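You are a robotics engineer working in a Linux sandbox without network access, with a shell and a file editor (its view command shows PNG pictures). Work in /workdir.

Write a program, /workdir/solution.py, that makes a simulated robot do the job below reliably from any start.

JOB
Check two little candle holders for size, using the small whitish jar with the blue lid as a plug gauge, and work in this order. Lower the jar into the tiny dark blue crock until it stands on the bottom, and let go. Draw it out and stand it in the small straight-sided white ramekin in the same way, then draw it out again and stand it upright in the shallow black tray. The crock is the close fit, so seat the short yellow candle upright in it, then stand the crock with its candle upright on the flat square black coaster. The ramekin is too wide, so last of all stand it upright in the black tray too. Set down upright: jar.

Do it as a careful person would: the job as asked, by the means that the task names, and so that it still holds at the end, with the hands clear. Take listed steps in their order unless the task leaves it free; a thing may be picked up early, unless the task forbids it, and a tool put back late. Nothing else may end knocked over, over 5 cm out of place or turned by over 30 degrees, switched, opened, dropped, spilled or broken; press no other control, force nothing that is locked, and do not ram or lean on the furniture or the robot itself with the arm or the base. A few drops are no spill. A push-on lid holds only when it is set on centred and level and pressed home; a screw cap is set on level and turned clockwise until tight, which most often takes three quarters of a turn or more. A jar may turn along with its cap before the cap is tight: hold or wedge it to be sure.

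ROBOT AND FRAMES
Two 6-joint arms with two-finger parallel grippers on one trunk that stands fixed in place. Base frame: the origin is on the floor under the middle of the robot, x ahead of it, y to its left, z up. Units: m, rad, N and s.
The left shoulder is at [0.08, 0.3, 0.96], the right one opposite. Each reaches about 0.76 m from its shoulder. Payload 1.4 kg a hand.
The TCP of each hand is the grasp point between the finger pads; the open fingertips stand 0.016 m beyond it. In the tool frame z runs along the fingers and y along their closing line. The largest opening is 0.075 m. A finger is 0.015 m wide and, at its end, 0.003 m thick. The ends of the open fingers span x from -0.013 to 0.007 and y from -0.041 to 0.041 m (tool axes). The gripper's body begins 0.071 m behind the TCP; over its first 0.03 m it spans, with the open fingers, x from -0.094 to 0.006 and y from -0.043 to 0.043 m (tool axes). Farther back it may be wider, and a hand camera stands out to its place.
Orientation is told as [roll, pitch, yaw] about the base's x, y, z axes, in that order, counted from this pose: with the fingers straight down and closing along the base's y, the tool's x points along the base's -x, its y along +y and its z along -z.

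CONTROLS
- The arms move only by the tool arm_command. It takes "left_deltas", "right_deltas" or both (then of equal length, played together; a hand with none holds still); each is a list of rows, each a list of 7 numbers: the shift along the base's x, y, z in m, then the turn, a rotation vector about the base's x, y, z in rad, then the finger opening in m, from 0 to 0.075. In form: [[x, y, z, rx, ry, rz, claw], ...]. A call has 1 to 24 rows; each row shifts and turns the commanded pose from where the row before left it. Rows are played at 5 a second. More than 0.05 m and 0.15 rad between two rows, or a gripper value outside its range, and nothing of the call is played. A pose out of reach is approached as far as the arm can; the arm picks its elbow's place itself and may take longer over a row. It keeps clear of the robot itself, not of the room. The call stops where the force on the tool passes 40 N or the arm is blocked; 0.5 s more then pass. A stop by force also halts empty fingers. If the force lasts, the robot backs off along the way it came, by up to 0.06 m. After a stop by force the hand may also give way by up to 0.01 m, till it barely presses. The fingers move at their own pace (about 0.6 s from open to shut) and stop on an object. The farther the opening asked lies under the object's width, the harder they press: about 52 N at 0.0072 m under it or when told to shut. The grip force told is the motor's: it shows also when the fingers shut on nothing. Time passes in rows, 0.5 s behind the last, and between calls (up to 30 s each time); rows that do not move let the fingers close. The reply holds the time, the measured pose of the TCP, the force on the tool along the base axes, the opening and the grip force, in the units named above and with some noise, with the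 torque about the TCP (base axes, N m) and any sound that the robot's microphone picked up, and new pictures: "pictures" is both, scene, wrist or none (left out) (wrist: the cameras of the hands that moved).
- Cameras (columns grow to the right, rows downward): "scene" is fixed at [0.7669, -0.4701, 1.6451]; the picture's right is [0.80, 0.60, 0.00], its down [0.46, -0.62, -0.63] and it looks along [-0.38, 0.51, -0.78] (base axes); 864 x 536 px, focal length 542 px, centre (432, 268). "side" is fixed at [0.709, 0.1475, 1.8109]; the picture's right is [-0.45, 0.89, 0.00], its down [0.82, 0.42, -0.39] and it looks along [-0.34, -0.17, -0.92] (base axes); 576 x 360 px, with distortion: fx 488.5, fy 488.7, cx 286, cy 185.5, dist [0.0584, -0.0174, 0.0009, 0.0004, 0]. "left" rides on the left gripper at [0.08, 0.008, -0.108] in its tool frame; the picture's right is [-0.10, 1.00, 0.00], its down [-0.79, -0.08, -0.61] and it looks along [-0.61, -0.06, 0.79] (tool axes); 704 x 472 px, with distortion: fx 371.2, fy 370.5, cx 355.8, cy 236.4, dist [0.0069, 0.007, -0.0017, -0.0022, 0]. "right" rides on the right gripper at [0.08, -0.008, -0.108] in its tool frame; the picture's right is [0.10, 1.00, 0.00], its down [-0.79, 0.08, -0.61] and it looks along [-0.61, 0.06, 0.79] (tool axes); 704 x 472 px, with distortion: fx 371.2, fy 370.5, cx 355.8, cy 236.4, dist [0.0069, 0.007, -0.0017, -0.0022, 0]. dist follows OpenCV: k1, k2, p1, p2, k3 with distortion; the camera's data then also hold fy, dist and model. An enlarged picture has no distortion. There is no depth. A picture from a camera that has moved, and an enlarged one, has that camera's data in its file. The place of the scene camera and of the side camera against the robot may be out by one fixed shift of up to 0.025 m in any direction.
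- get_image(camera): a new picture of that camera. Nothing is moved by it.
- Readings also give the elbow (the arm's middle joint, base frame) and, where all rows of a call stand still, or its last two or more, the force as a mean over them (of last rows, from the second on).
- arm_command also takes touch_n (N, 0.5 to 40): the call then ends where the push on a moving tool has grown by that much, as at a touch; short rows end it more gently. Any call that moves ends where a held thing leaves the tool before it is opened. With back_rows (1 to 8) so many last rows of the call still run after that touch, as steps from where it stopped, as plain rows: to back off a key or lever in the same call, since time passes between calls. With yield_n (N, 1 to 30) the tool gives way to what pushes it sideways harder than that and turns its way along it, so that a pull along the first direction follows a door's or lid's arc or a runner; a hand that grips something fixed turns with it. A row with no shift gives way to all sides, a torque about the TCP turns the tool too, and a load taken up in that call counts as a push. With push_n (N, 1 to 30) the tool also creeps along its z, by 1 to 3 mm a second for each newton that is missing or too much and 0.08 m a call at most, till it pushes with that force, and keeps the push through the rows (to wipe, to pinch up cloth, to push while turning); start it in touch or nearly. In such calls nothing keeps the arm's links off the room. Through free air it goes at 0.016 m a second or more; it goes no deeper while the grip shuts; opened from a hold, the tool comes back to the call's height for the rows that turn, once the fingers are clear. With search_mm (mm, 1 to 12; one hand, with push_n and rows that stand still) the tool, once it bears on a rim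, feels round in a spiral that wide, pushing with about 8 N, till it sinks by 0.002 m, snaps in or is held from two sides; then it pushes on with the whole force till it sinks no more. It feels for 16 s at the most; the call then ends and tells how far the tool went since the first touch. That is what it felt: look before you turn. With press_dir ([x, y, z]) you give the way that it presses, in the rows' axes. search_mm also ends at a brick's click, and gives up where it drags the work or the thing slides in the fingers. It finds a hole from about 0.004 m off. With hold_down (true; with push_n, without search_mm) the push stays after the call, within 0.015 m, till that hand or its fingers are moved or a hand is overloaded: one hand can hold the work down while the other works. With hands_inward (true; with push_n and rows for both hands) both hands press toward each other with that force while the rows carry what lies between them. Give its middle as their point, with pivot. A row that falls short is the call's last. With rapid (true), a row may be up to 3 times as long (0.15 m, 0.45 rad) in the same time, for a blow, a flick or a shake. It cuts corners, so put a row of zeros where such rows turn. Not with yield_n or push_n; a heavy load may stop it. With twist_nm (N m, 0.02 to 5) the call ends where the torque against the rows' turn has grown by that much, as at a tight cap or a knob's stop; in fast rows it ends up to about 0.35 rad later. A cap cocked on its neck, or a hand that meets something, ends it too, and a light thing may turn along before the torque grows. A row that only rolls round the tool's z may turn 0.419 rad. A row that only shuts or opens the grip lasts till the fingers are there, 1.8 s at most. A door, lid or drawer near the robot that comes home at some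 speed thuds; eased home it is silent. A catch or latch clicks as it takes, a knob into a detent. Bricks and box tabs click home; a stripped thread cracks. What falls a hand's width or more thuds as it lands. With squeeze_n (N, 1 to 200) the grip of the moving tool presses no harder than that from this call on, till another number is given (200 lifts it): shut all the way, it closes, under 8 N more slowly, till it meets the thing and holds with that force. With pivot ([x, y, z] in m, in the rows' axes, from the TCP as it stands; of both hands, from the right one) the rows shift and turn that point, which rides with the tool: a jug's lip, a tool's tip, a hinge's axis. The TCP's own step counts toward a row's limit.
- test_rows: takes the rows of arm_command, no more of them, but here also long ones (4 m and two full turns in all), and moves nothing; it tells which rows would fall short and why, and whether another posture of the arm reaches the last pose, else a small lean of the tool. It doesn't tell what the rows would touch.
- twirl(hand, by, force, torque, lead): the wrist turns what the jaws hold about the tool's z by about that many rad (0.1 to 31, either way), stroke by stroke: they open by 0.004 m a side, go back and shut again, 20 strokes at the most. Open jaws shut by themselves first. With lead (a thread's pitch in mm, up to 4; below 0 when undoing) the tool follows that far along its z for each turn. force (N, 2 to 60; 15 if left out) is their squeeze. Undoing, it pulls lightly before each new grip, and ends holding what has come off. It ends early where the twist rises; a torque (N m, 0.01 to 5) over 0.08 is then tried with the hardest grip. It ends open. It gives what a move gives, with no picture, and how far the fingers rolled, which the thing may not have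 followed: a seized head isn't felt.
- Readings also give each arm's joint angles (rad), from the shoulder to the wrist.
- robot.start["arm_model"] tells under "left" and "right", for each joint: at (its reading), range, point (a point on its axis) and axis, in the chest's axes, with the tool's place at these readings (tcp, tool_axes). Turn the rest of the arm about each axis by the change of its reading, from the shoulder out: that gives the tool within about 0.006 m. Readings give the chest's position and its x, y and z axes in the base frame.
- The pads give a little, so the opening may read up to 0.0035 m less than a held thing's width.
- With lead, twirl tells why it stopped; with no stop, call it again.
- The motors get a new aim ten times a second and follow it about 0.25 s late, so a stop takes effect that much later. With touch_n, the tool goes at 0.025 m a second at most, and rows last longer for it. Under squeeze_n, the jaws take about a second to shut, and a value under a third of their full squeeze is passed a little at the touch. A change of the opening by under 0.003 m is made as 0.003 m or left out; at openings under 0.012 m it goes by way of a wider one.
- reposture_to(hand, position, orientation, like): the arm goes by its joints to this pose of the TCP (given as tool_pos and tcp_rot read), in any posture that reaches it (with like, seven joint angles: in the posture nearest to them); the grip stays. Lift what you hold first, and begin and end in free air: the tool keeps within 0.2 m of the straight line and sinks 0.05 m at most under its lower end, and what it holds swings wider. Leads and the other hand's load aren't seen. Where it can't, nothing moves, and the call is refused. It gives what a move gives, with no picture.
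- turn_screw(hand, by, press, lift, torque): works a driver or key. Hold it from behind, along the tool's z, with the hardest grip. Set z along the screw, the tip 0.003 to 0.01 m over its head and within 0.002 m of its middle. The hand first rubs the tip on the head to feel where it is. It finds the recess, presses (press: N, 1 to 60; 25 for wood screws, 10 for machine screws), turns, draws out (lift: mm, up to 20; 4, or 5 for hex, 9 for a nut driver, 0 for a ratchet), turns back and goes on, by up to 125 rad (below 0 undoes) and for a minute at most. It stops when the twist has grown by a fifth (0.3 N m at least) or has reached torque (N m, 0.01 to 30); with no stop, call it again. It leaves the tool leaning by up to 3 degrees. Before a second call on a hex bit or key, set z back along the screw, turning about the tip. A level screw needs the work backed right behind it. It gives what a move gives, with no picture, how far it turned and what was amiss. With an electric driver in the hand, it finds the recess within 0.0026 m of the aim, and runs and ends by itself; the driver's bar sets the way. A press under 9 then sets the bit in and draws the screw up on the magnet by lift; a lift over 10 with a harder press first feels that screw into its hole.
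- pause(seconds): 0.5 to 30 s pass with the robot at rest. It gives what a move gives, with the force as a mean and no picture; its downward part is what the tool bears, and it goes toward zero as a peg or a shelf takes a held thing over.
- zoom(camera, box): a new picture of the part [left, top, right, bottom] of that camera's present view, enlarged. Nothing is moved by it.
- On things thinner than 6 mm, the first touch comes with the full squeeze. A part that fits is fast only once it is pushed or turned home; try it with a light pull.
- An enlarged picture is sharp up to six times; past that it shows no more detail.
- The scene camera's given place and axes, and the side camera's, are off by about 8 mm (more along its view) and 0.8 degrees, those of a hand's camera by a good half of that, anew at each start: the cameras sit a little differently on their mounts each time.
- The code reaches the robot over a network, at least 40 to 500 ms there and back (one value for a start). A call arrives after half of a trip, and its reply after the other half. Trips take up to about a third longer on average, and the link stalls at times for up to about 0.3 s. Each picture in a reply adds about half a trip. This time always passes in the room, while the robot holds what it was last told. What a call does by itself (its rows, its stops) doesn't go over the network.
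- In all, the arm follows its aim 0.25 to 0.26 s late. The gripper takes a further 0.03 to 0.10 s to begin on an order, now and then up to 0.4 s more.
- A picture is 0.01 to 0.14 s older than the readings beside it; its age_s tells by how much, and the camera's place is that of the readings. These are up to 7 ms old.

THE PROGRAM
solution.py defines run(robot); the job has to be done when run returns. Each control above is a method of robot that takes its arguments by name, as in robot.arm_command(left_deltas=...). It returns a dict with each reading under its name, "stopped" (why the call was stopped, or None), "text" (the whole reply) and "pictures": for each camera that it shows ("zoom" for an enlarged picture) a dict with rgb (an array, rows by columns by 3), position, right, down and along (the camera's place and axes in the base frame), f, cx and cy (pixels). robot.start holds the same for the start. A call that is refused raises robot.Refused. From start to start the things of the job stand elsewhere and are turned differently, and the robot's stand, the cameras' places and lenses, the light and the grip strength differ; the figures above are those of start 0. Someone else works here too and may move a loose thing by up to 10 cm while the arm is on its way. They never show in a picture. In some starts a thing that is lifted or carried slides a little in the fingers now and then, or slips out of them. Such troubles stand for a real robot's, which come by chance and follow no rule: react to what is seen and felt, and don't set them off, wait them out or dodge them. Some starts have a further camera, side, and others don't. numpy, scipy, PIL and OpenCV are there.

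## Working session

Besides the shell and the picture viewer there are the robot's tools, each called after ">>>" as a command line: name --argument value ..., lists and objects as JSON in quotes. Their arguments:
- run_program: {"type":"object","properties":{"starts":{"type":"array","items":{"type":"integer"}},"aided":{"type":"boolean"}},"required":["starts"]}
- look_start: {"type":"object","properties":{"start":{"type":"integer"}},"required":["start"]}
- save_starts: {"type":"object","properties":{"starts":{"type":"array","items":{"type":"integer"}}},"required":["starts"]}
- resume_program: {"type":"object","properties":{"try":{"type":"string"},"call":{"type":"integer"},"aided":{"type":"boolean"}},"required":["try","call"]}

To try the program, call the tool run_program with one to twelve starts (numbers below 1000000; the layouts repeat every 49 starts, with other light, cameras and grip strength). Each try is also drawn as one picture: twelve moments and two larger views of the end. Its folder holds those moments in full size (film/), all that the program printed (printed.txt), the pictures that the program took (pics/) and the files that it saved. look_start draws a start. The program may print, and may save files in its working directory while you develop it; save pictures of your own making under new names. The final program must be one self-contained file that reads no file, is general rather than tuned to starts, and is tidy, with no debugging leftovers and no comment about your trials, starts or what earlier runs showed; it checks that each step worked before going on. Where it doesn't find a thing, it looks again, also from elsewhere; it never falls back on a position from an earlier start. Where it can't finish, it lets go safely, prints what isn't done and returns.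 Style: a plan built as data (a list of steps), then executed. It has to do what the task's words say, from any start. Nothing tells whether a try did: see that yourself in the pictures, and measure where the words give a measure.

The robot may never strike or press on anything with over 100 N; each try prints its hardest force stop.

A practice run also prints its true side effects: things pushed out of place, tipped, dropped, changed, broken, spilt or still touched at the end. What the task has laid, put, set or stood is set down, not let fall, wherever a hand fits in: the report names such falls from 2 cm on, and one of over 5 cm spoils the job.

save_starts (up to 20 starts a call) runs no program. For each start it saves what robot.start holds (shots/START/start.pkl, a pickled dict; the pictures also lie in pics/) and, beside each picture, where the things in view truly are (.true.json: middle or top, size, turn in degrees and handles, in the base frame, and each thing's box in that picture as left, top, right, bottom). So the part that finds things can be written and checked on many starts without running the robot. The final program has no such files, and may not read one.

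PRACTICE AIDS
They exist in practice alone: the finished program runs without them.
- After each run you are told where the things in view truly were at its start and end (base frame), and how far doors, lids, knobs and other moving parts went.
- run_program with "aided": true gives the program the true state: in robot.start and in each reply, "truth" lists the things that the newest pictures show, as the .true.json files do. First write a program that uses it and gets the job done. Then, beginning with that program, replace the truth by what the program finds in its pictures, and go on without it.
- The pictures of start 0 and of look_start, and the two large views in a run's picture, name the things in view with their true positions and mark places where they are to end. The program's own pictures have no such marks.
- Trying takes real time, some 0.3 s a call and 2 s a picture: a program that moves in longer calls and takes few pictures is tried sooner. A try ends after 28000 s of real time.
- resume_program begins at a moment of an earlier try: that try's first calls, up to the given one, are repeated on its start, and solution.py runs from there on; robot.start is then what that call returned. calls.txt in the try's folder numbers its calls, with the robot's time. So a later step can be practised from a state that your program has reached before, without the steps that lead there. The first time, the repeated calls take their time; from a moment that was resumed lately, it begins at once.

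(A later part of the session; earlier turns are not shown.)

>>> run_program --starts '[19,21,23,25,26,32,34,35]' --aided true

```text
start 19: the program ran to its end; ended at 741 s after 402 calls; force stops 0; side effects: none; picture: runs/025_start19/film.png
truly, at the start (base frame, m): miniature jar middle [0.58, 0.073, 0.917], turned -130.0 degrees; blue pot top [0.738, -0.064, 0.886], turned 81.0 degrees; ramekin top [0.66, 0.12, 0.888], turned 90.0 degrees; black drip tray middle [0.598, 0.334, 0.892], turned 62.0 degrees; votive candle middle [0.561, -0.015, 0.905], turned -137.0 degrees; miniature blue crock middle [0.738, -0.064, 0.908], turned 81.0 degrees; slate coaster middle [0.522, -0.261, 0.884], turned 123.0 degrees; ramekin middle [0.66, 0.12, 0.897], turned 90.0 degrees; canning table middle drawer middle [0.656, 0.45, 0.743], slid to 0.0 (shut 0.0, open 0.36); canning table right drawer middle [0.656, -0.143, 0.743], slid to 0.0 (shut 0.0, open 0.36); juice glass middle [0.81, -0.25, 0.925], turned -90.0 degrees; half-frozen pork cube middle [0.787, 0.503, 0.898], turned 150.0 degrees; half-frozen pork cube middle [0.81, 0.464, 0.898], turned -90.0 degrees
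truly, at the end (base frame, m): miniature jar middle [0.617, 0.382, 0.921], turned -89.0 degrees; blue pot top [0.528, -0.26, 0.894], turned 75.0 degrees; ramekin top [0.589, 0.288, 0.892], turned 111.0 degrees; black drip tray middle [0.598, 0.334, 0.892], turned 62.0 degrees; votive candle middle [0.528, -0.259, 0.919], turned -164.0 degrees; miniature blue crock middle [0.528, -0.26, 0.916], turned 75.0 degrees; slate coaster middle [0.522, -0.261, 0.884], turned 123.0 degrees; ramekin middle [0.589, 0.288, 0.901], turned 111.0 degrees
truly, parts that move: canning table middle drawer slides from 0 (shut) to 360 (open) mm: 0 at the start, 0 to 0 on the way, 0 at the end; canning table right drawer slides from 0 (shut) to 360 (open) mm: 0 at the start, 0 to 0 on the way, 0 at the end; citrus press lever turns from 0 (shut) to 85 (open) degrees: 0 at the start, 0 to 0 on the way, 0 at the end
Setback: the jar is not where it should be.
Setback: the jar has slipped out of the fingers.
Setback: the crock has slipped out of the fingers.
Setback: the crock has slipped out of the fingers.
Setback: no hand can move the crock.
Setback: the crock has slipped out of the fingers.

start 21: the program ran to its end; ended at 382 s after 279 calls; force stops 0; side effects: none; picture: runs/025_start21/film.png
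truly, at the start (base frame, m): miniature jar middle [0.439, -0.036, 0.917], turned -120.0 degrees; blue pot top [0.598, -0.167, 0.886], turned -114.0 degrees; ramekin top [0.575, 0.07, 0.888], turned -1.0 degrees; black drip tray middle [0.442, 0.203, 0.892], turned 92.0 degrees; votive candle middle [0.47, 0.035, 0.905], turned 45.0 degrees; miniature blue crock middle [0.598, -0.167, 0.908], turned -114.0 degrees; slate coaster middle [0.54, -0.36, 0.884], turned -27.0 degrees; ramekin middle [0.575, 0.07, 0.897], turned -1.0 degrees; canning table middle drawer middle [0.556, 0.4, 0.743], slid to 0.0 (shut 0.0, open 0.36); canning table right drawer middle [0.556, -0.193, 0.743], slid to 0.0 (shut 0.0, open 0.36); juice glass middle [0.71, -0.3, 0.925], turned -90.0 degrees; half-frozen pork cube middle [0.687, 0.453, 0.898], turned 150.0 degrees; half-frozen pork cube middle [0.71, 0.414, 0.898], turned -90.0 degrees; pork dish middle [0.71, 0.44, 0.895], turned -90.0 degrees
truly, at the end (base frame, m): miniature jar middle [0.464, 0.267, 0.921], turned -101.0 degrees; blue pot top [0.546, -0.362, 0.894], turned -144.0 degrees; ramekin top [0.451, 0.155, 0.892], turned 0.0 degrees; black drip tray middle [0.442, 0.203, 0.892], turned 92.0 degrees; votive candle middle [0.547, -0.362, 0.919], turned -3.0 degrees; miniature blue crock middle [0.546, -0.362, 0.916], turned -144.0 degrees; slate coaster middle [0.54, -0.36, 0.884], turned -27.0 degrees; ramekin middle [0.451, 0.155, 0.901], turned 0.0 degrees
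truly, parts that move: canning table middle drawer slides from 0 (shut) to 360 (open) mm: 0 at the start, 0 to 0 on the way, 0 at the end; canning table right drawer slides from 0 (shut) to 360 (open) mm: 0 at the start, 0 to 0 on the way, 0 at the end; citrus press lever turns from 0 (shut) to 85 (open) degrees: 0 at the start, 0 to 0 on the way, 0 at the end; tortilla press lever turns from 0 (shut) to 100 (open) degrees: -0 at the start, -0 to -0 on the way, -0 at the end

start 23: the program ran to its end; ended at 266 s after 73 calls; force stops 0; side effects: miniature jar was dropped, not set down; miniature jar was let fall 7 cm into its place; picture: runs/025_start23/film.png
truly, at the start (base frame, m): miniature jar middle [0.443, 0.148, 0.917], turned -146.0 degrees; blue pot top [0.584, 0.064, 0.886], turned -34.0 degrees; ramekin top [0.537, 0.164, 0.888], turned 148.0 degrees; black drip tray middle [0.557, 0.385, 0.892], turned 60.0 degrees; votive candle middle [0.49, 0.026, 0.905], turned 78.0 degrees; miniature blue crock middle [0.584, 0.064, 0.908], turned -34.0 degrees; slate coaster middle [0.6, -0.091, 0.884], turned -180.0 degrees; ramekin middle [0.537, 0.164, 0.897], turned 148.0 degrees; canning table middle drawer middle [0.606, 0.5, 0.743], slid to 0.0 (shut 0.0, open 0.36); canning table right drawer middle [0.606, -0.093, 0.743], slid to 0.0 (shut 0.0, open 0.36)
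truly, at the end (base frame, m): miniature jar middle [0.509, 0.108, 0.901], turned -127.0 degrees; blue pot top [0.584, 0.064, 0.886], turned -34.0 degrees; ramekin top [0.537, 0.164, 0.888], turned 148.0 degrees; black drip tray middle [0.557, 0.385, 0.892], turned 60.0 degrees; votive candle middle [0.49, 0.026, 0.905], turned 78.0 degrees; miniature blue crock middle [0.584, 0.064, 0.908], turned -34.0 degrees; slate coaster middle [0.6, -0.091, 0.884], turned -180.0 degrees; ramekin middle [0.537, 0.164, 0.897], turned 148.0 degrees
truly, parts that move: canning table middle drawer slides from 0 (shut) to 360 (open) mm: 0 at the start, 0 to 0 on the way, 0 at the end; canning table right drawer slides from 0 (shut) to 360 (open) mm: 0 at the start, 0 to 0 on the way, 0 at the end
Setback: the jar has slipped out of the fingers.
Setback: the jar is not where it should be.
Setback: no hand can move the jar.
Setback: no hand can move the jar.
Setback: no hand can move the jar.
Setback: no hand can move the jar.
Setback: no hand can move the jar.
Setback: no hand can move the jar.
Setback: no hand can move the jar.
Not done: standing the jar in or on the crock.
Not done: standing the jar in or on the ramekin.
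Not done: standing the jar in or on the tray.
Not done: standing the candle in or on the crock.
Not done: standing the crock in or on the coaster.
Not done: standing the ramekin in or on the tray.

start 25: the program ran to its end; ended at 590 s after 336 calls; force stops 0; side effects: none; picture: runs/025_start25/film.png
truly, at the start (base frame, m): miniature jar middle [0.573, -0.017, 0.917], turned -57.0 degrees; blue pot top [0.737, -0.077, 0.886], turned 5.0 degrees; ramekin top [0.669, 0.09, 0.888], turned -110.0 degrees; black drip tray middle [0.626, 0.375, 0.892], turned -100.0 degrees; votive candle middle [0.478, -0.014, 0.905], turned 17.0 degrees; miniature blue crock middle [0.737, -0.077, 0.908], turned 5.0 degrees; slate coaster middle [0.538, -0.164, 0.884], turned 23.0 degrees; ramekin middle [0.669, 0.09, 0.897], turned -110.0 degrees; canning table right drawer middle [0.656, -0.143, 0.743], slid to 0.0 (shut 0.0, open 0.36); canning table middle drawer middle [0.656, 0.45, 0.743], slid to 0.0 (shut 0.0, open 0.36); juice glass middle [0.81, -0.25, 0.925], turned -90.0 degrees; half-frozen pork cube middle [0.787, 0.503, 0.898], turned 150.0 degrees; half-frozen pork cube middle [0.81, 0.464, 0.898], turned -90.0 degrees
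truly, at the end (base frame, m): miniature jar middle [0.629, 0.309, 0.921], turned -13.0 degrees; blue pot top [0.539, -0.163, 0.894], turned -7.0 degrees; ramekin top [0.653, 0.422, 0.892], turned -77.0 degrees; black drip tray middle [0.626, 0.375, 0.892], turned -100.0 degrees; votive candle middle [0.539, -0.164, 0.919], turned -14.0 degrees; miniature blue crock middle [0.539, -0.163, 0.916], turned -7.0 degrees; slate coaster middle [0.538, -0.164, 0.884], turned 23.0 degrees; ramekin middle [0.653, 0.422, 0.901], turned -77.0 degrees
truly, parts that move: canning table right drawer slides from 0 (shut) to 360 (open) mm: 0 at the start, 0 to 0 on the way, 0 at the end; canning table middle drawer slides from 0 (shut) to 360 (open) mm: 0 at the start, 0 to 0 on the way, 0 at the end; citrus press lever turns from 0 (shut) to 85 (open) degrees: 0 at the start, 0 to 0 on the way, 0 at the end; tortilla press lever turns from 0 (shut) to 100 (open) degrees: -0 at the start, -0 to -0 on the way, -0 at the end

start 26: the program ran to its end; ended at 519 s after 334 calls; force stops 0; side effects: none; picture: runs/025_start26/film.png
truly, at the start (base frame, m): miniature jar middle [0.533, 0.136, 0.917], turned -10.0 degrees; blue pot top [0.663, -0.072, 0.886], turned -113.0 degrees; ramekin top [0.631, 0.079, 0.888], turned 170.0 degrees; black drip tray middle [0.578, 0.249, 0.892], turned -2.0 degrees; votive candle middle [0.535, -0.004, 0.905], turned -90.0 degrees; miniature blue crock middle [0.663, -0.072, 0.908], turned -113.0 degrees; slate coaster middle [0.533, -0.099, 0.884], turned 171.0 degrees; ramekin middle [0.631, 0.079, 0.897], turned 170.0 degrees; canning table middle drawer middle [0.656, 0.45, 0.743], slid to 0.0 (shut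 0.0, open 0.36); canning table right drawer middle [0.656, -0.143, 0.743], slid to 0.0 (shut 0.0, open 0.36); juice glass middle [0.81, -0.25, 0.925], turned -90.0 degrees; half-frozen pork cube middle [0.787, 0.503, 0.898], turned 150.0 degrees; half-frozen pork cube middle [0.81, 0.464, 0.898], turned -90.0 degrees
truly, at the end (base frame, m): miniature jar middle [0.629, 0.258, 0.921], turned 9.0 degrees; blue pot top [0.534, -0.097, 0.894], turned -110.0 degrees; ramekin top [0.54, 0.25, 0.892], turned -173.0 degrees; black drip tray middle [0.578, 0.249, 0.892], turned -2.0 degrees; votive candle middle [0.534, -0.097, 0.919], turned -94.0 degrees; miniature blue crock middle [0.534, -0.097, 0.916], turned -110.0 degrees; slate coaster middle [0.533, -0.099, 0.884], turned 171.0 degrees; ramekin middle [0.54, 0.25, 0.901], turned -173.0 degrees
truly, parts that move: canning table middle drawer slides from 0 (shut) to 360 (open) mm: 0 at the start, 0 to 0 on the way, 0 at the end; canning table right drawer slides from 0 (shut) to 360 (open) mm: 0 at the start, 0 to 0 on the way, 0 at the end; citrus press lever turns from 0 (shut) to 85 (open) degrees: 0 at the start, 0 to 0 on the way, 0 at the end
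Setback: the jar is not where it should be.
Setback: the jar does not go down.
Setback: the candle has slipped out of the fingers.

start 32: the program ran to its end; ended at 326 s after 249 calls; force stops 0; side effects: none; picture: runs/025_start32/film.png
truly, at the start (base frame, m): miniature jar middle [0.36, 0.5, 0.917], turned 27.0 degrees; blue pot top [0.531, 0.363, 0.886], turned 54.0 degrees; ramekin top [0.455, 0.456, 0.888], turned -131.0 degrees; black drip tray middle [0.18, 0.598, 0.892], turned 135.0 degrees; votive candle middle [0.478, 0.214, 0.905], turned -140.0 degrees; miniature blue crock middle [0.531, 0.363, 0.908], turned 54.0 degrees; slate coaster middle [0.596, 0.18, 0.884], turned 10.0 degrees; ramekin middle [0.455, 0.456, 0.897], turned -131.0 degrees; half-frozen pork cube middle [0.237, 0.877, 0.898], turned -165.0 degrees; pork dish middle [0.262, 0.884, 0.895], turned -45.0 degrees; masa dough ball middle [0.563, 0.586, 0.902]; dough plate middle [0.562, 0.583, 0.892], turned -45.0 degrees
truly, at the end (base frame, m): miniature jar middle [0.223, 0.578, 0.921], turned 48.0 degrees; blue pot top [0.597, 0.179, 0.894], turned 24.0 degrees; ramekin top [0.142, 0.628, 0.892], turned -83.0 degrees; black drip tray middle [0.18, 0.598, 0.892], turned 135.0 degrees; votive candle middle [0.598, 0.18, 0.919], turned -158.0 degrees; miniature blue crock middle [0.597, 0.179, 0.916], turned 24.0 degrees; slate coaster middle [0.596, 0.18, 0.884], turned 10.0 degrees; ramekin middle [0.142, 0.628, 0.901], turned -83.0 degrees; masa dough ball middle [0.563, 0.586, 0.902]; dough plate middle [0.562, 0.583, 0.892], turned -45.0 degrees; canning table middle drawer middle [0.181, 0.746, 0.743], slid to 0.0 (shut 0.0, open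 0.36); half-frozen pork cube middle [0.28, 0.865, 0.898], turned -45.0 degrees
truly, parts that move: canning table right drawer slides from 0 (shut) to 360 (open) mm: 0 at the start, 0 to 0 on the way, 0 at the end; citrus press lever turns from 0 (shut) to 85 (open) degrees: 0 at the start, 0 to 0 on the way, 0 at the end; canning table middle drawer slides from 0 (shut) to 360 (open) mm: 0 at the start, 0 to 0 on the way, 0 at the end

start 34: the program ran to its end; ended at 179 s after 28 calls; force stops 0; side effects: none; picture: runs/025_start34/film.png
truly, at the start (base frame, m): miniature jar middle [0.628, -0.035, 0.917], turned 176.0 degrees; blue pot top [0.743, -0.069, 0.886], turned 71.0 degrees; ramekin top [0.634, 0.078, 0.888], turned 39.0 degrees; black drip tray middle [0.583, 0.35, 0.892], turned 176.0 degrees; votive candle middle [0.501, 0.008, 0.905], turned -42.0 degrees; miniature blue crock middle [0.743, -0.069, 0.908], turned 71.0 degrees; slate coaster middle [0.576, -0.187, 0.884], turned 145.0 degrees; ramekin middle [0.634, 0.078, 0.897], turned 39.0 degrees; canning table middle drawer middle [0.656, 0.45, 0.743], slid to 0.0 (shut 0.0, open 0.36); canning table right drawer middle [0.656, -0.143, 0.743], slid to 0.0 (shut 0.0, open 0.36); juice glass middle [0.81, -0.25, 0.925], turned -90.0 degrees; half-frozen pork cube middle [0.787, 0.503, 0.898], turned 150.0 degrees; half-frozen pork cube middle [0.81, 0.464, 0.898], turned -90.0 degrees
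truly, at the end (base frame, m): miniature jar middle [0.628, -0.035, 0.917], turned 176.0 degrees; blue pot top [0.743, -0.069, 0.886], turned 71.0 degrees; ramekin top [0.634, 0.078, 0.888], turned 39.0 degrees; black drip tray middle [0.583, 0.35, 0.892], turned 176.0 degrees; votive candle middle [0.501, 0.008, 0.905], turned -42.0 degrees; miniature blue crock middle [0.743, -0.069, 0.908], turned 71.0 degrees; slate coaster middle [0.576, -0.187, 0.884], turned 145.0 degrees; ramekin middle [0.634, 0.078, 0.897], turned 39.0 degrees
truly, parts that move: canning table middle drawer slides from 0 (shut) to 360 (open) mm: 0 at the start, 0 to 0 on the way, 0 at the end; canning table right drawer slides from 0 (shut) to 360 (open) mm: 0 at the start, 0 to 0 on the way, 0 at the end
Setback: no hand can move the crock.
Setback: no hand can move the crock.
Setback: no hand can move the crock.
Setback: no hand can move the crock.
Setback: no hand can move the crock.
Setback: no hand can move the crock.
Setback: no hand can move the crock.
Setback: no hand can move the crock.
Setback: no hand can move the crock.
Not done: standing the jar in or on the crock.
Not done: standing the jar in or on the ramekin.
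Not done: standing the jar in or on the tray.
Not done: standing the candle in or on the crock.
Not done: standing the crock in or on the coaster.
Not done: standing the ramekin in or on the tray.

start 35: the program ran to its end; ended at 394 s after 260 calls; force stops 0; side effects: none; picture: runs/025_start35/film.png
truly, at the start (base frame, m): miniature jar middle [0.498, 0.051, 0.917], turned 23.0 degrees; blue pot top [0.623, 0.065, 0.886], turned -125.0 degrees; ramekin top [0.665, 0.157, 0.888], turned 170.0 degrees; black drip tray middle [0.602, 0.353, 0.892], turned 25.0 degrees; votive candle middle [0.493, -0.128, 0.905], turned 28.0 degrees; miniature blue crock middle [0.623, 0.065, 0.908], turned -125.0 degrees; slate coaster middle [0.532, -0.234, 0.884], turned -89.0 degrees; ramekin middle [0.665, 0.157, 0.897], turned 170.0 degrees; canning table middle drawer middle [0.656, 0.45, 0.743], slid to 0.0 (shut 0.0, open 0.36); canning table right drawer middle [0.656, -0.143, 0.743], slid to 0.0 (shut 0.0, open 0.36); juice glass middle [0.81, -0.25, 0.925], turned -90.0 degrees; half-frozen pork cube middle [0.787, 0.503, 0.898], turned 150.0 degrees; half-frozen pork cube middle [0.81, 0.464, 0.898], turned -90.0 degrees
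truly, at the end (base frame, m): miniature jar middle [0.661, 0.393, 0.921], turned 64.0 degrees; blue pot top [0.533, -0.234, 0.894], turned -144.0 degrees; ramekin top [0.57, 0.335, 0.892], turned -179.0 degrees; black drip tray middle [0.602, 0.353, 0.892], turned 25.0 degrees; votive candle middle [0.534, -0.235, 0.919], turned 35.0 degrees; miniature blue crock middle [0.533, -0.234, 0.916], turned -144.0 degrees; slate coaster middle [0.532, -0.234, 0.884], turned -89.0 degrees; ramekin middle [0.57, 0.335, 0.901], turned -179.0 degrees
truly, parts that move: canning table middle drawer slides from 0 (shut) to 360 (open) mm: 0 at the start, 0 to 0 on the way, 0 at the end; canning table right drawer slides from 0 (shut) to 360 (open) mm: 0 at the start, 0 to 0 on the way, 0 at the end
```

```bash
cd /workdir && ls && wc -l src/* && cat src/5_planner.py
```

```text
__pycache__
dev
pics
runs
shots
solution.py
src
start0
  227 src/1_shapes.py
  269 src/2_vision.py
  225 src/3_arm.py
  230 src/4_bench.py
  248 src/5_planner.py
  313 src/6_work.py
 1512 total


# ---------------------------------------------------------------- choosing grips and ways

PINCH = 0.007
FINGERTIP = 0.011
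GRIP_HEIGHTS = {'jar': [0.05, 0.063], 'candle': [0.047], 'crock': [0.044, 0.052], 'ramekin': [0.024, 0.03]}
TILTS = np.radians(np.arange(20, 70, 5))
ALL_TILTS = np.radians(np.arange(-140, 150, 10))
HEADINGS = np.radians(np.arange(-180, 180, 10))
FINGER_POINTS = mm([(6, 0, 16), (6, 3, 16), (-8, 3, 16), (6, 5, 3), (-14, 5, 3), (6, 8, -12), (-28, 8, -12),
                    (6, 15, -30), (6, 0, -30), (-45, 12, -30), (6, 25, -52), (6, 0, -52)])
BODY_POINTS = mm([(6, y, z) for y in (-60, -40, -20, 0, 20, 40, 60) for z in (-65, -98)]
                 + [(-94, y, -70) for y in (-43, 0, 43)] + [(x, 0, -135) for x in (5, 25, 45, 65)]
                 + [(-10, 0, -170), (-10, 0, -210), (-44, 40, -170), (-44, -40, -170)])
CAMERA_POINTS = mm([(x, y, z) for x in (-13, 13) for y in (-13, 13) for z in (2, -26)] + [(0, -13, -12)])
UNWORKABLE = 50
DETOUR = 5
Grip = namedtuple('Grip', 'hand seat awkwardness')
Move = namedtuple('Move', 'effort grip name holder spot attitude', defaults=[np.eye(4)])


def seat_for(tilt, height):
    """The pose, in the tool's frame, of a thing that is pinched at this height by fingers tilted from its axis."""
    return inverse(frame(UP * height, turn([0, -tilt, 0]) @ DOWN) @ frame(-UP * PINCH))


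def stance(place, heading, seat):
    """The tool's pose at which a thing in this seat is at this place, with the hand turned round it to the heading."""
    grip, bearing = inverse(seat), np.arctan2(place[1, 2], place[0, 2])
    footing = frame(place[:3, 3]) @ spin(bearing) @ frame(axes=turn([0, lean(place), 0]))
    return footing @ spin(heading - bearing * (lean(place) < np.pi / 4) - np.arctan2(-grip[0, 1], grip[1, 1])) @ grip


def stood_off(tools, back, up):
    """The poses raised, and drawn back against the way that the fingers point."""
    ahead = tools[..., :3, 2] * [1, 1, 0]
    return shifted(tools, up * UP - back * ahead / np.maximum(np.linalg.norm(ahead, axis=-1, keepdims=True), 0.34))


def strain(room, plenty):
    """The cost of having so little room; it is prohibitive where there is none."""
    return 6 * ramp(room, plenty, 0) ** 2 + (room < 0.002) * (UNWORKABLE - 1000 * room)


class Planner:
    def __init__(self, bench, hands):
        self.bench, self.hands = bench, hands
        self.table_spots, self.whim, self.random = None, 0, np.random.default_rng(0)

    def clearance(self, tools, points, apart_from, floor=TABLE):
        """How near the points, given in the tool's frame, come to the table, the arms' feet or the things."""
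        points = apply(tools, points).astype(np.float32)
        gaps = points[..., 2] - floor
        for hand in self.hands:
            gaps = np.minimum(gaps, np.linalg.norm((points - hand.base)[..., :2], axis=-1) - 0.06)
        for name, place in self.bench.places.items():
            if name not in apart_from:
                gaps = np.minimum(gaps, SHAPES[name].distance(apply(inverse(place), points)))
        return gaps.min(-1)

    @staticmethod
    def body(hand):
        return np.r_[BODY_POINTS, apply(hand.mount, CAMERA_POINTS)]

    def efforts(self, hand, name, place, seat, depth, moved=()):
        """For each heading, the cost of taking the thing from this place, or of setting it down there."""
        group, holder = list(self.bench.group(name)) + list(moved), self.bench.holder(name, place)
        tools = stance(place, HEADINGS, seat)
        tools = np.array([tools, shifted(tools, UP * (depth + 0.014)), stood_off(tools, 0.06, depth + 0.03)])
        joints = hand.posture(hand.as_read(tools, 1))
        cost = strain(joints.spare.min(0), 0.03)
        cost += (joints.angles[0, :, 4] - np.pi / 2) ** 2 + 0.3 * joints.angles[0, :, 5] ** 2
        near = cost < max(2 * UNWORKABLE, cost.min() + 1)
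        fingers = self.clearance(tools[:, near], np.concatenate(both_fingers(FINGER_POINTS, OPEN)),
                                 group + [holder] * (holder in SNUG))
        body = self.clearance(tools[:, near], self.body(hand), group)
        cost[near] += strain(fingers.min(0), 0.012) + strain(body.min(0), 0.025)
        cost[~near] += 2 * UNWORKABLE
        return cost

    def heading(self, hand, name, place, seat):
        cost = self.efforts(hand, name, place, seat, self.bench.depth(name, place))
        if cost.min() >= UNWORKABLE:
            raise Setback(f'the {hand.side} hand has no room to work with the {name} there')
        return HEADINGS[(cost + self.whim * self.random.uniform(size=len(cost))).argmin()]

    def grips(self, name, holders=()):
        """The ways to hold the thing above the rims of the holders, its present one first.

        After setbacks, `whim` varies which is preferred.
        """
        rim = max([SHAPES[holder].height - SHAPES[holder].floor for holder in holders if holder in SNUG], default=0)
        heights = [height for height in GRIP_HEIGHTS[name] if height - FINGERTIP > rim] or GRIP_HEIGHTS[name][-1:]
        tilts = {tilt: ((tilt - 0.5) / 0.45) ** 2 + 1.5 * ramp(tilt, 1, 1.15) for tilt in TILTS}
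        if name in self.bench.places and not upright(self.bench.places[name]):
            tilts, heights = dict.fromkeys(ALL_TILTS, 1), [0.65 * SHAPES[name].height]
        present = [Grip(hand, hand.load[name], 0) for hand in self.hands if hand.held == name]
        return present + [Grip(hand, seat_for(tilt, height), awkwardness + 1.5 * rank + self.whim * self.random.uniform())
                          for hand in self.hands for tilt, awkwardness in tilts.items() for rank, height in enumerate(heights)]

    def costs(self, name, place, grips, depth=None, moved=()):
        depth = self.bench.depth(name, place) if depth is None else depth
        return np.array([self.efforts(hand, name, place, seat, depth, moved).min() + awkwardness / 2
                         for hand, seat, awkwardness in grips])

    def goal(self, holder, spot):
        """The place at a spot on the floor of a holder, or of the table."""
        position = apply(self.bench.places[holder], spot) if holder else spot
        return frame([*position[:2], self.bench.level(holder)])

    def room_at(self, name, place, holder):
        """How far the thing would stand from all the others."""
        centre = place[:3, 3] + UP * 0.004
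        gaps = [SHAPES[other].off_axis(apply(inverse(there), centre)) - SHAPES[other].rim
                for other, there in self.bench.places.items() if other != holder and other not in self.bench.group(name)]
        return min(gaps, default=1) - SHAPES[name].radius

    def find_table_spots(self, view):
        """Notes the spots, among the things and just short of them, where the picture shows only the table or them."""
        places, back = self.bench.places, inverse(self.bench.camera)
        hull = cv2.convexHull(np.float32([place[:2, 3] - [short, 0] for place in places.values() for short in (0, 0.1)]))
        items = [(SHAPES[name], back @ place) for name, place in places.items()]
        patch = np.mgrid[-0.045:0.046:0.01, -0.045:0.046:0.01, TABLE:1].reshape(3, -1).T
        self.table_spots = []
        for spot in np.mgrid[AREA[0]:AREA[1]:0.025, AREA[2]:AREA[3]:0.025, 0:1].reshape(3, -1).T:
            if cv2.pointPolygonTest(hull, tuple(spot[:2]), True) > 0:
                points = apply(back, patch + spot)
                pixels = view.pixels(points[uncovered(points, items, None)])
                if len(pixels) > 10 and view.likeness(view.colours(pixels))[WOOD].mean() > 0.9:
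                    self.table_spots.append(spot)

    def spots(self, name, holder):
        """The spots where the thing may be stood on the holder, or on the table among the other things."""
        if holder == 'tray':
            spots = [np.array([x, y, 0]) for x in (-0.065, -0.045, 0, 0.045, 0.065) for y in (-0.012, 0, 0.012)]
            spots = [spot for spot in spots if SHAPES[holder].inset(spot) > SHAPES[name].radius + 0.012]
        else:
            spots = [np.zeros(3)] if holder else self.table_spots
        spare = -0.02 if holder in SNUG + ['coaster'] else 0.025
        return [spot for spot in spots if self.room_at(name, self.goal(holder, spot), holder) > spare]

    def crowding(self, step, spot):
        """The cost of setting down the thing that comes later, with this step's thing standing at the spot."""
        if not step.leave_room_for:
            return 0
        later, before = step.leave_room_for, dict(self.bench.places)
        self.bench.places[step.thing] = self.goal(step.onto, spot)
        grips = [Grip(hand, seat_for(0.75, GRIP_HEIGHTS[later][0]), 0) for hand in self.hands]
        cost = min([self.costs(later, self.goal(step.onto, other), grips).min()
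                    for other in self.spots(later, step.onto)], default=UNWORKABLE)
        self.bench.places = before
        return min(cost, 10)

    def next_move(self, step):
        """The best move toward the end of a step: straight there, or first bringing a thing within easier reach."""
        name, holder, places = step.thing, step.onto, self.bench.places
        spots, held = self.spots(name, holder), name not in places
        grips = self.grips(name, [holder] if held else [holder, self.bench.holder(name, places[name])])
        if not spots:
            raise Setback(f'there is no room for the {name}')
        take = np.r_[0, np.full(len(grips) - 1, np.inf)] if held else self.costs(name, places[name], grips)
        give = np.array([self.costs(name, self.goal(holder, spot), grips) + self.crowding(step, spot) for spot in spots])
        at, grip = np.unravel_index((take + give).argmin(), give.shape)
        moves = [Move(take[grip] + give[at, grip], grips[grip], name, holder, spots[at])]
        if holder and moves[0].effort > DETOUR + 3:
            for spot in self.spots(name, None):
                there = self.costs(name, self.goal(None, spot), grips)
                effort = DETOUR + (take + there).min() + (there + give).min()
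                moves.append(Move(effort, grips[(take + there).argmin()], name, None, spot))
        if not holder and moves[0].effort > 3 * DETOUR and self.bench.unsteady(name):
            moves += self.turnings(name, grips, take)
        if holder in SNUG and moves[0].effort > DETOUR + 3 and not held:
            holds, shape = self.grips(holder), SHAPES[holder]
            fetch = self.costs(holder, places[holder], holds)
            for spot in self.spots(holder, None):
                there = self.goal(None, spot)
                bring = fetch + self.costs(holder, there, holds)
                after = take + self.costs(name, shifted(there, UP * shape.floor), grips, shape.height - shape.floor, [holder])
                moves.append(Move(DETOUR + bring.min() + after.min(), holds[bring.argmin()], holder, None, spot))
        return min(moves, key=lambda move: move.effort)

    def turnings(self, name, grips, take):
        """Moves that lay a toppled thing down elsewhere, turned so that it can then be stood up."""
        spots = self.spots(name, None)
        spots = spots[::len(spots) // 16 + 1]
        stand = np.min([self.costs(name, self.goal(None, spot), grips) for spot in spots], 0)
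        useful = np.flatnonzero(np.minimum(take, stand) < UNWORKABLE)
        grips, take, stand = [grips[k] for k in useful], take[useful], stand[useful]
        for spot in spots if len(useful) else ():
            for attitude in SHAPES[name].toppled(12):
                there = self.costs(name, self.goal(None, spot) @ attitude, grips)
                effort = 2 * DETOUR + (take + there).min() + (there + stand).min()
                yield Move(effort, grips[(take + there).argmin()], name, None, spot, attitude)

    def hull(self, hand):
        """Points on the hand and its load, in the tool's frame."""
        rings = [apply(seat, SHAPES[name].grid[1:-1:2, ::3].reshape(-1, 3)) for name, seat in hand.load.items()]
        return np.concatenate([self.body(hand), *both_fingers(FINGER_POINTS, hand.opening), *rings])

    def outlook(self, hand, tool, holder):
        """The shift from a pose just above a holder to one where the hand's camera sees it past the load."""
        aside = tool[:3, 1]
        shifts = np.array([back * unit(np.cross(UP, aside)) + side * aside + up * UP for up in (0.012, 0.03)
                           for back in (0.03, 0.06, 0.09, 0.12) for side in (0, -0.03, 0.03, -0.06, 0.06)])
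        tools = shifted(tool, np.multiply.outer([1, 0.75, 0.5], shifts))
        cost = (strain(self.clearance(tools, self.hull(hand), [holder]).min(0), 0.02)
                + strain(hand.posture(hand.as_read(tools, 1)).spare.min(0), 0.02) + 10 * np.linalg.norm(shifts, axis=1))
        for k, back in enumerate(inverse(tools[0] @ hand.mount) if holder else ()):
            items = ([(SHAPES[name], back @ self.bench.places[name]) for name in [holder, *self.bench.places.keys() - {holder}]]
                     + [(SHAPES[name], inverse(hand.mount) @ seat) for name, seat in hand.load.items()])
            cost[k] += 8 * ramp(share_shown(hand.last_view, items, 0), 0.7, 0.1) ** 2
        return shifts[cost.argmin()]

    def route(self, hand, end):
        """Poses from where the hand is to the end that keep it and its load clear of everything."""
        start, t = hand.pose, np.linspace(0, 1, 21)[1:]
        straight = twisted(start, np.outer(t, twist_between(start, end)))
        straight = min((twisted(straight, np.outer(t, [0, 0, 0, 0, 0, extra])) for extra in (0, 2 * np.pi, -2 * np.pi)),
                       key=lambda tools: np.abs(hand.posture(tools).angles[:, 5]).max())
        if hand.posture(hand.as_read(straight, 1)).spare.min() < 0:
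            straight = hand.by_joints(start, end, t)
        bumps = np.array([np.interp(t, [0, 0.2, 0.5, 0.8, 1], np.eye(5)[k]) for k in (1, 2, 3)]).T
        points, margin = self.hull(hand), 0.03 if hand.looks else 0.06

        def ways(offsets):
            twists = np.zeros((len(offsets), len(t), 6))
            twists[..., [0, 1, 2, 5]] = bumps @ offsets
            return twisted(straight, twists)

        def cost(tools):
            steps = np.diff(tools[..., :3, 3], axis=1, prepend=np.tile(start[:3, 3], (len(tools), 1, 1)))
            lengths = np.linalg.norm(steps, axis=-1)
            risk = (strain(self.clearance(tools, points, (), TABLE + 0.012), margin)
                    + strain(hand.posture(hand.as_read(tools, 1)).spare, 0.02))
            return (risk * (0.01 + lengths)).sum(1) + 0.3 * lengths.sum(1) + 2 * (lengths ** 2).sum(1)

        best, spread = np.zeros((3, 4)), np.array([0.04, 0.04, 0.04, 0.15])
        pull = np.r_[unit((hand.base - start[:3, 3] / 2 - end[:3, 3] / 2) * [1, 1, 0]), 0]
        tries = np.array([np.tile(pull * back + [0, 0, up, 0], (3, 1))
                          for back in np.arange(-0.04, 0.2, 0.04) for up in np.arange(0, 0.15, 0.02)])
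        for shrink in (1, 0.7, 0.5, 0.35, 0.2, 0.1):
            best = tries[cost(ways(tries)).argmin()]
            tries = np.r_[best[None], best + self.random.normal(size=(50, 3, 4)) * spread * shrink]
        tools = ways(best[None])[0]
        if self.clearance(tools[1:-1], points, ()).min() < 0:
            raise Setback(f'the {hand.side} hand finds no clear way')
        return tools
```

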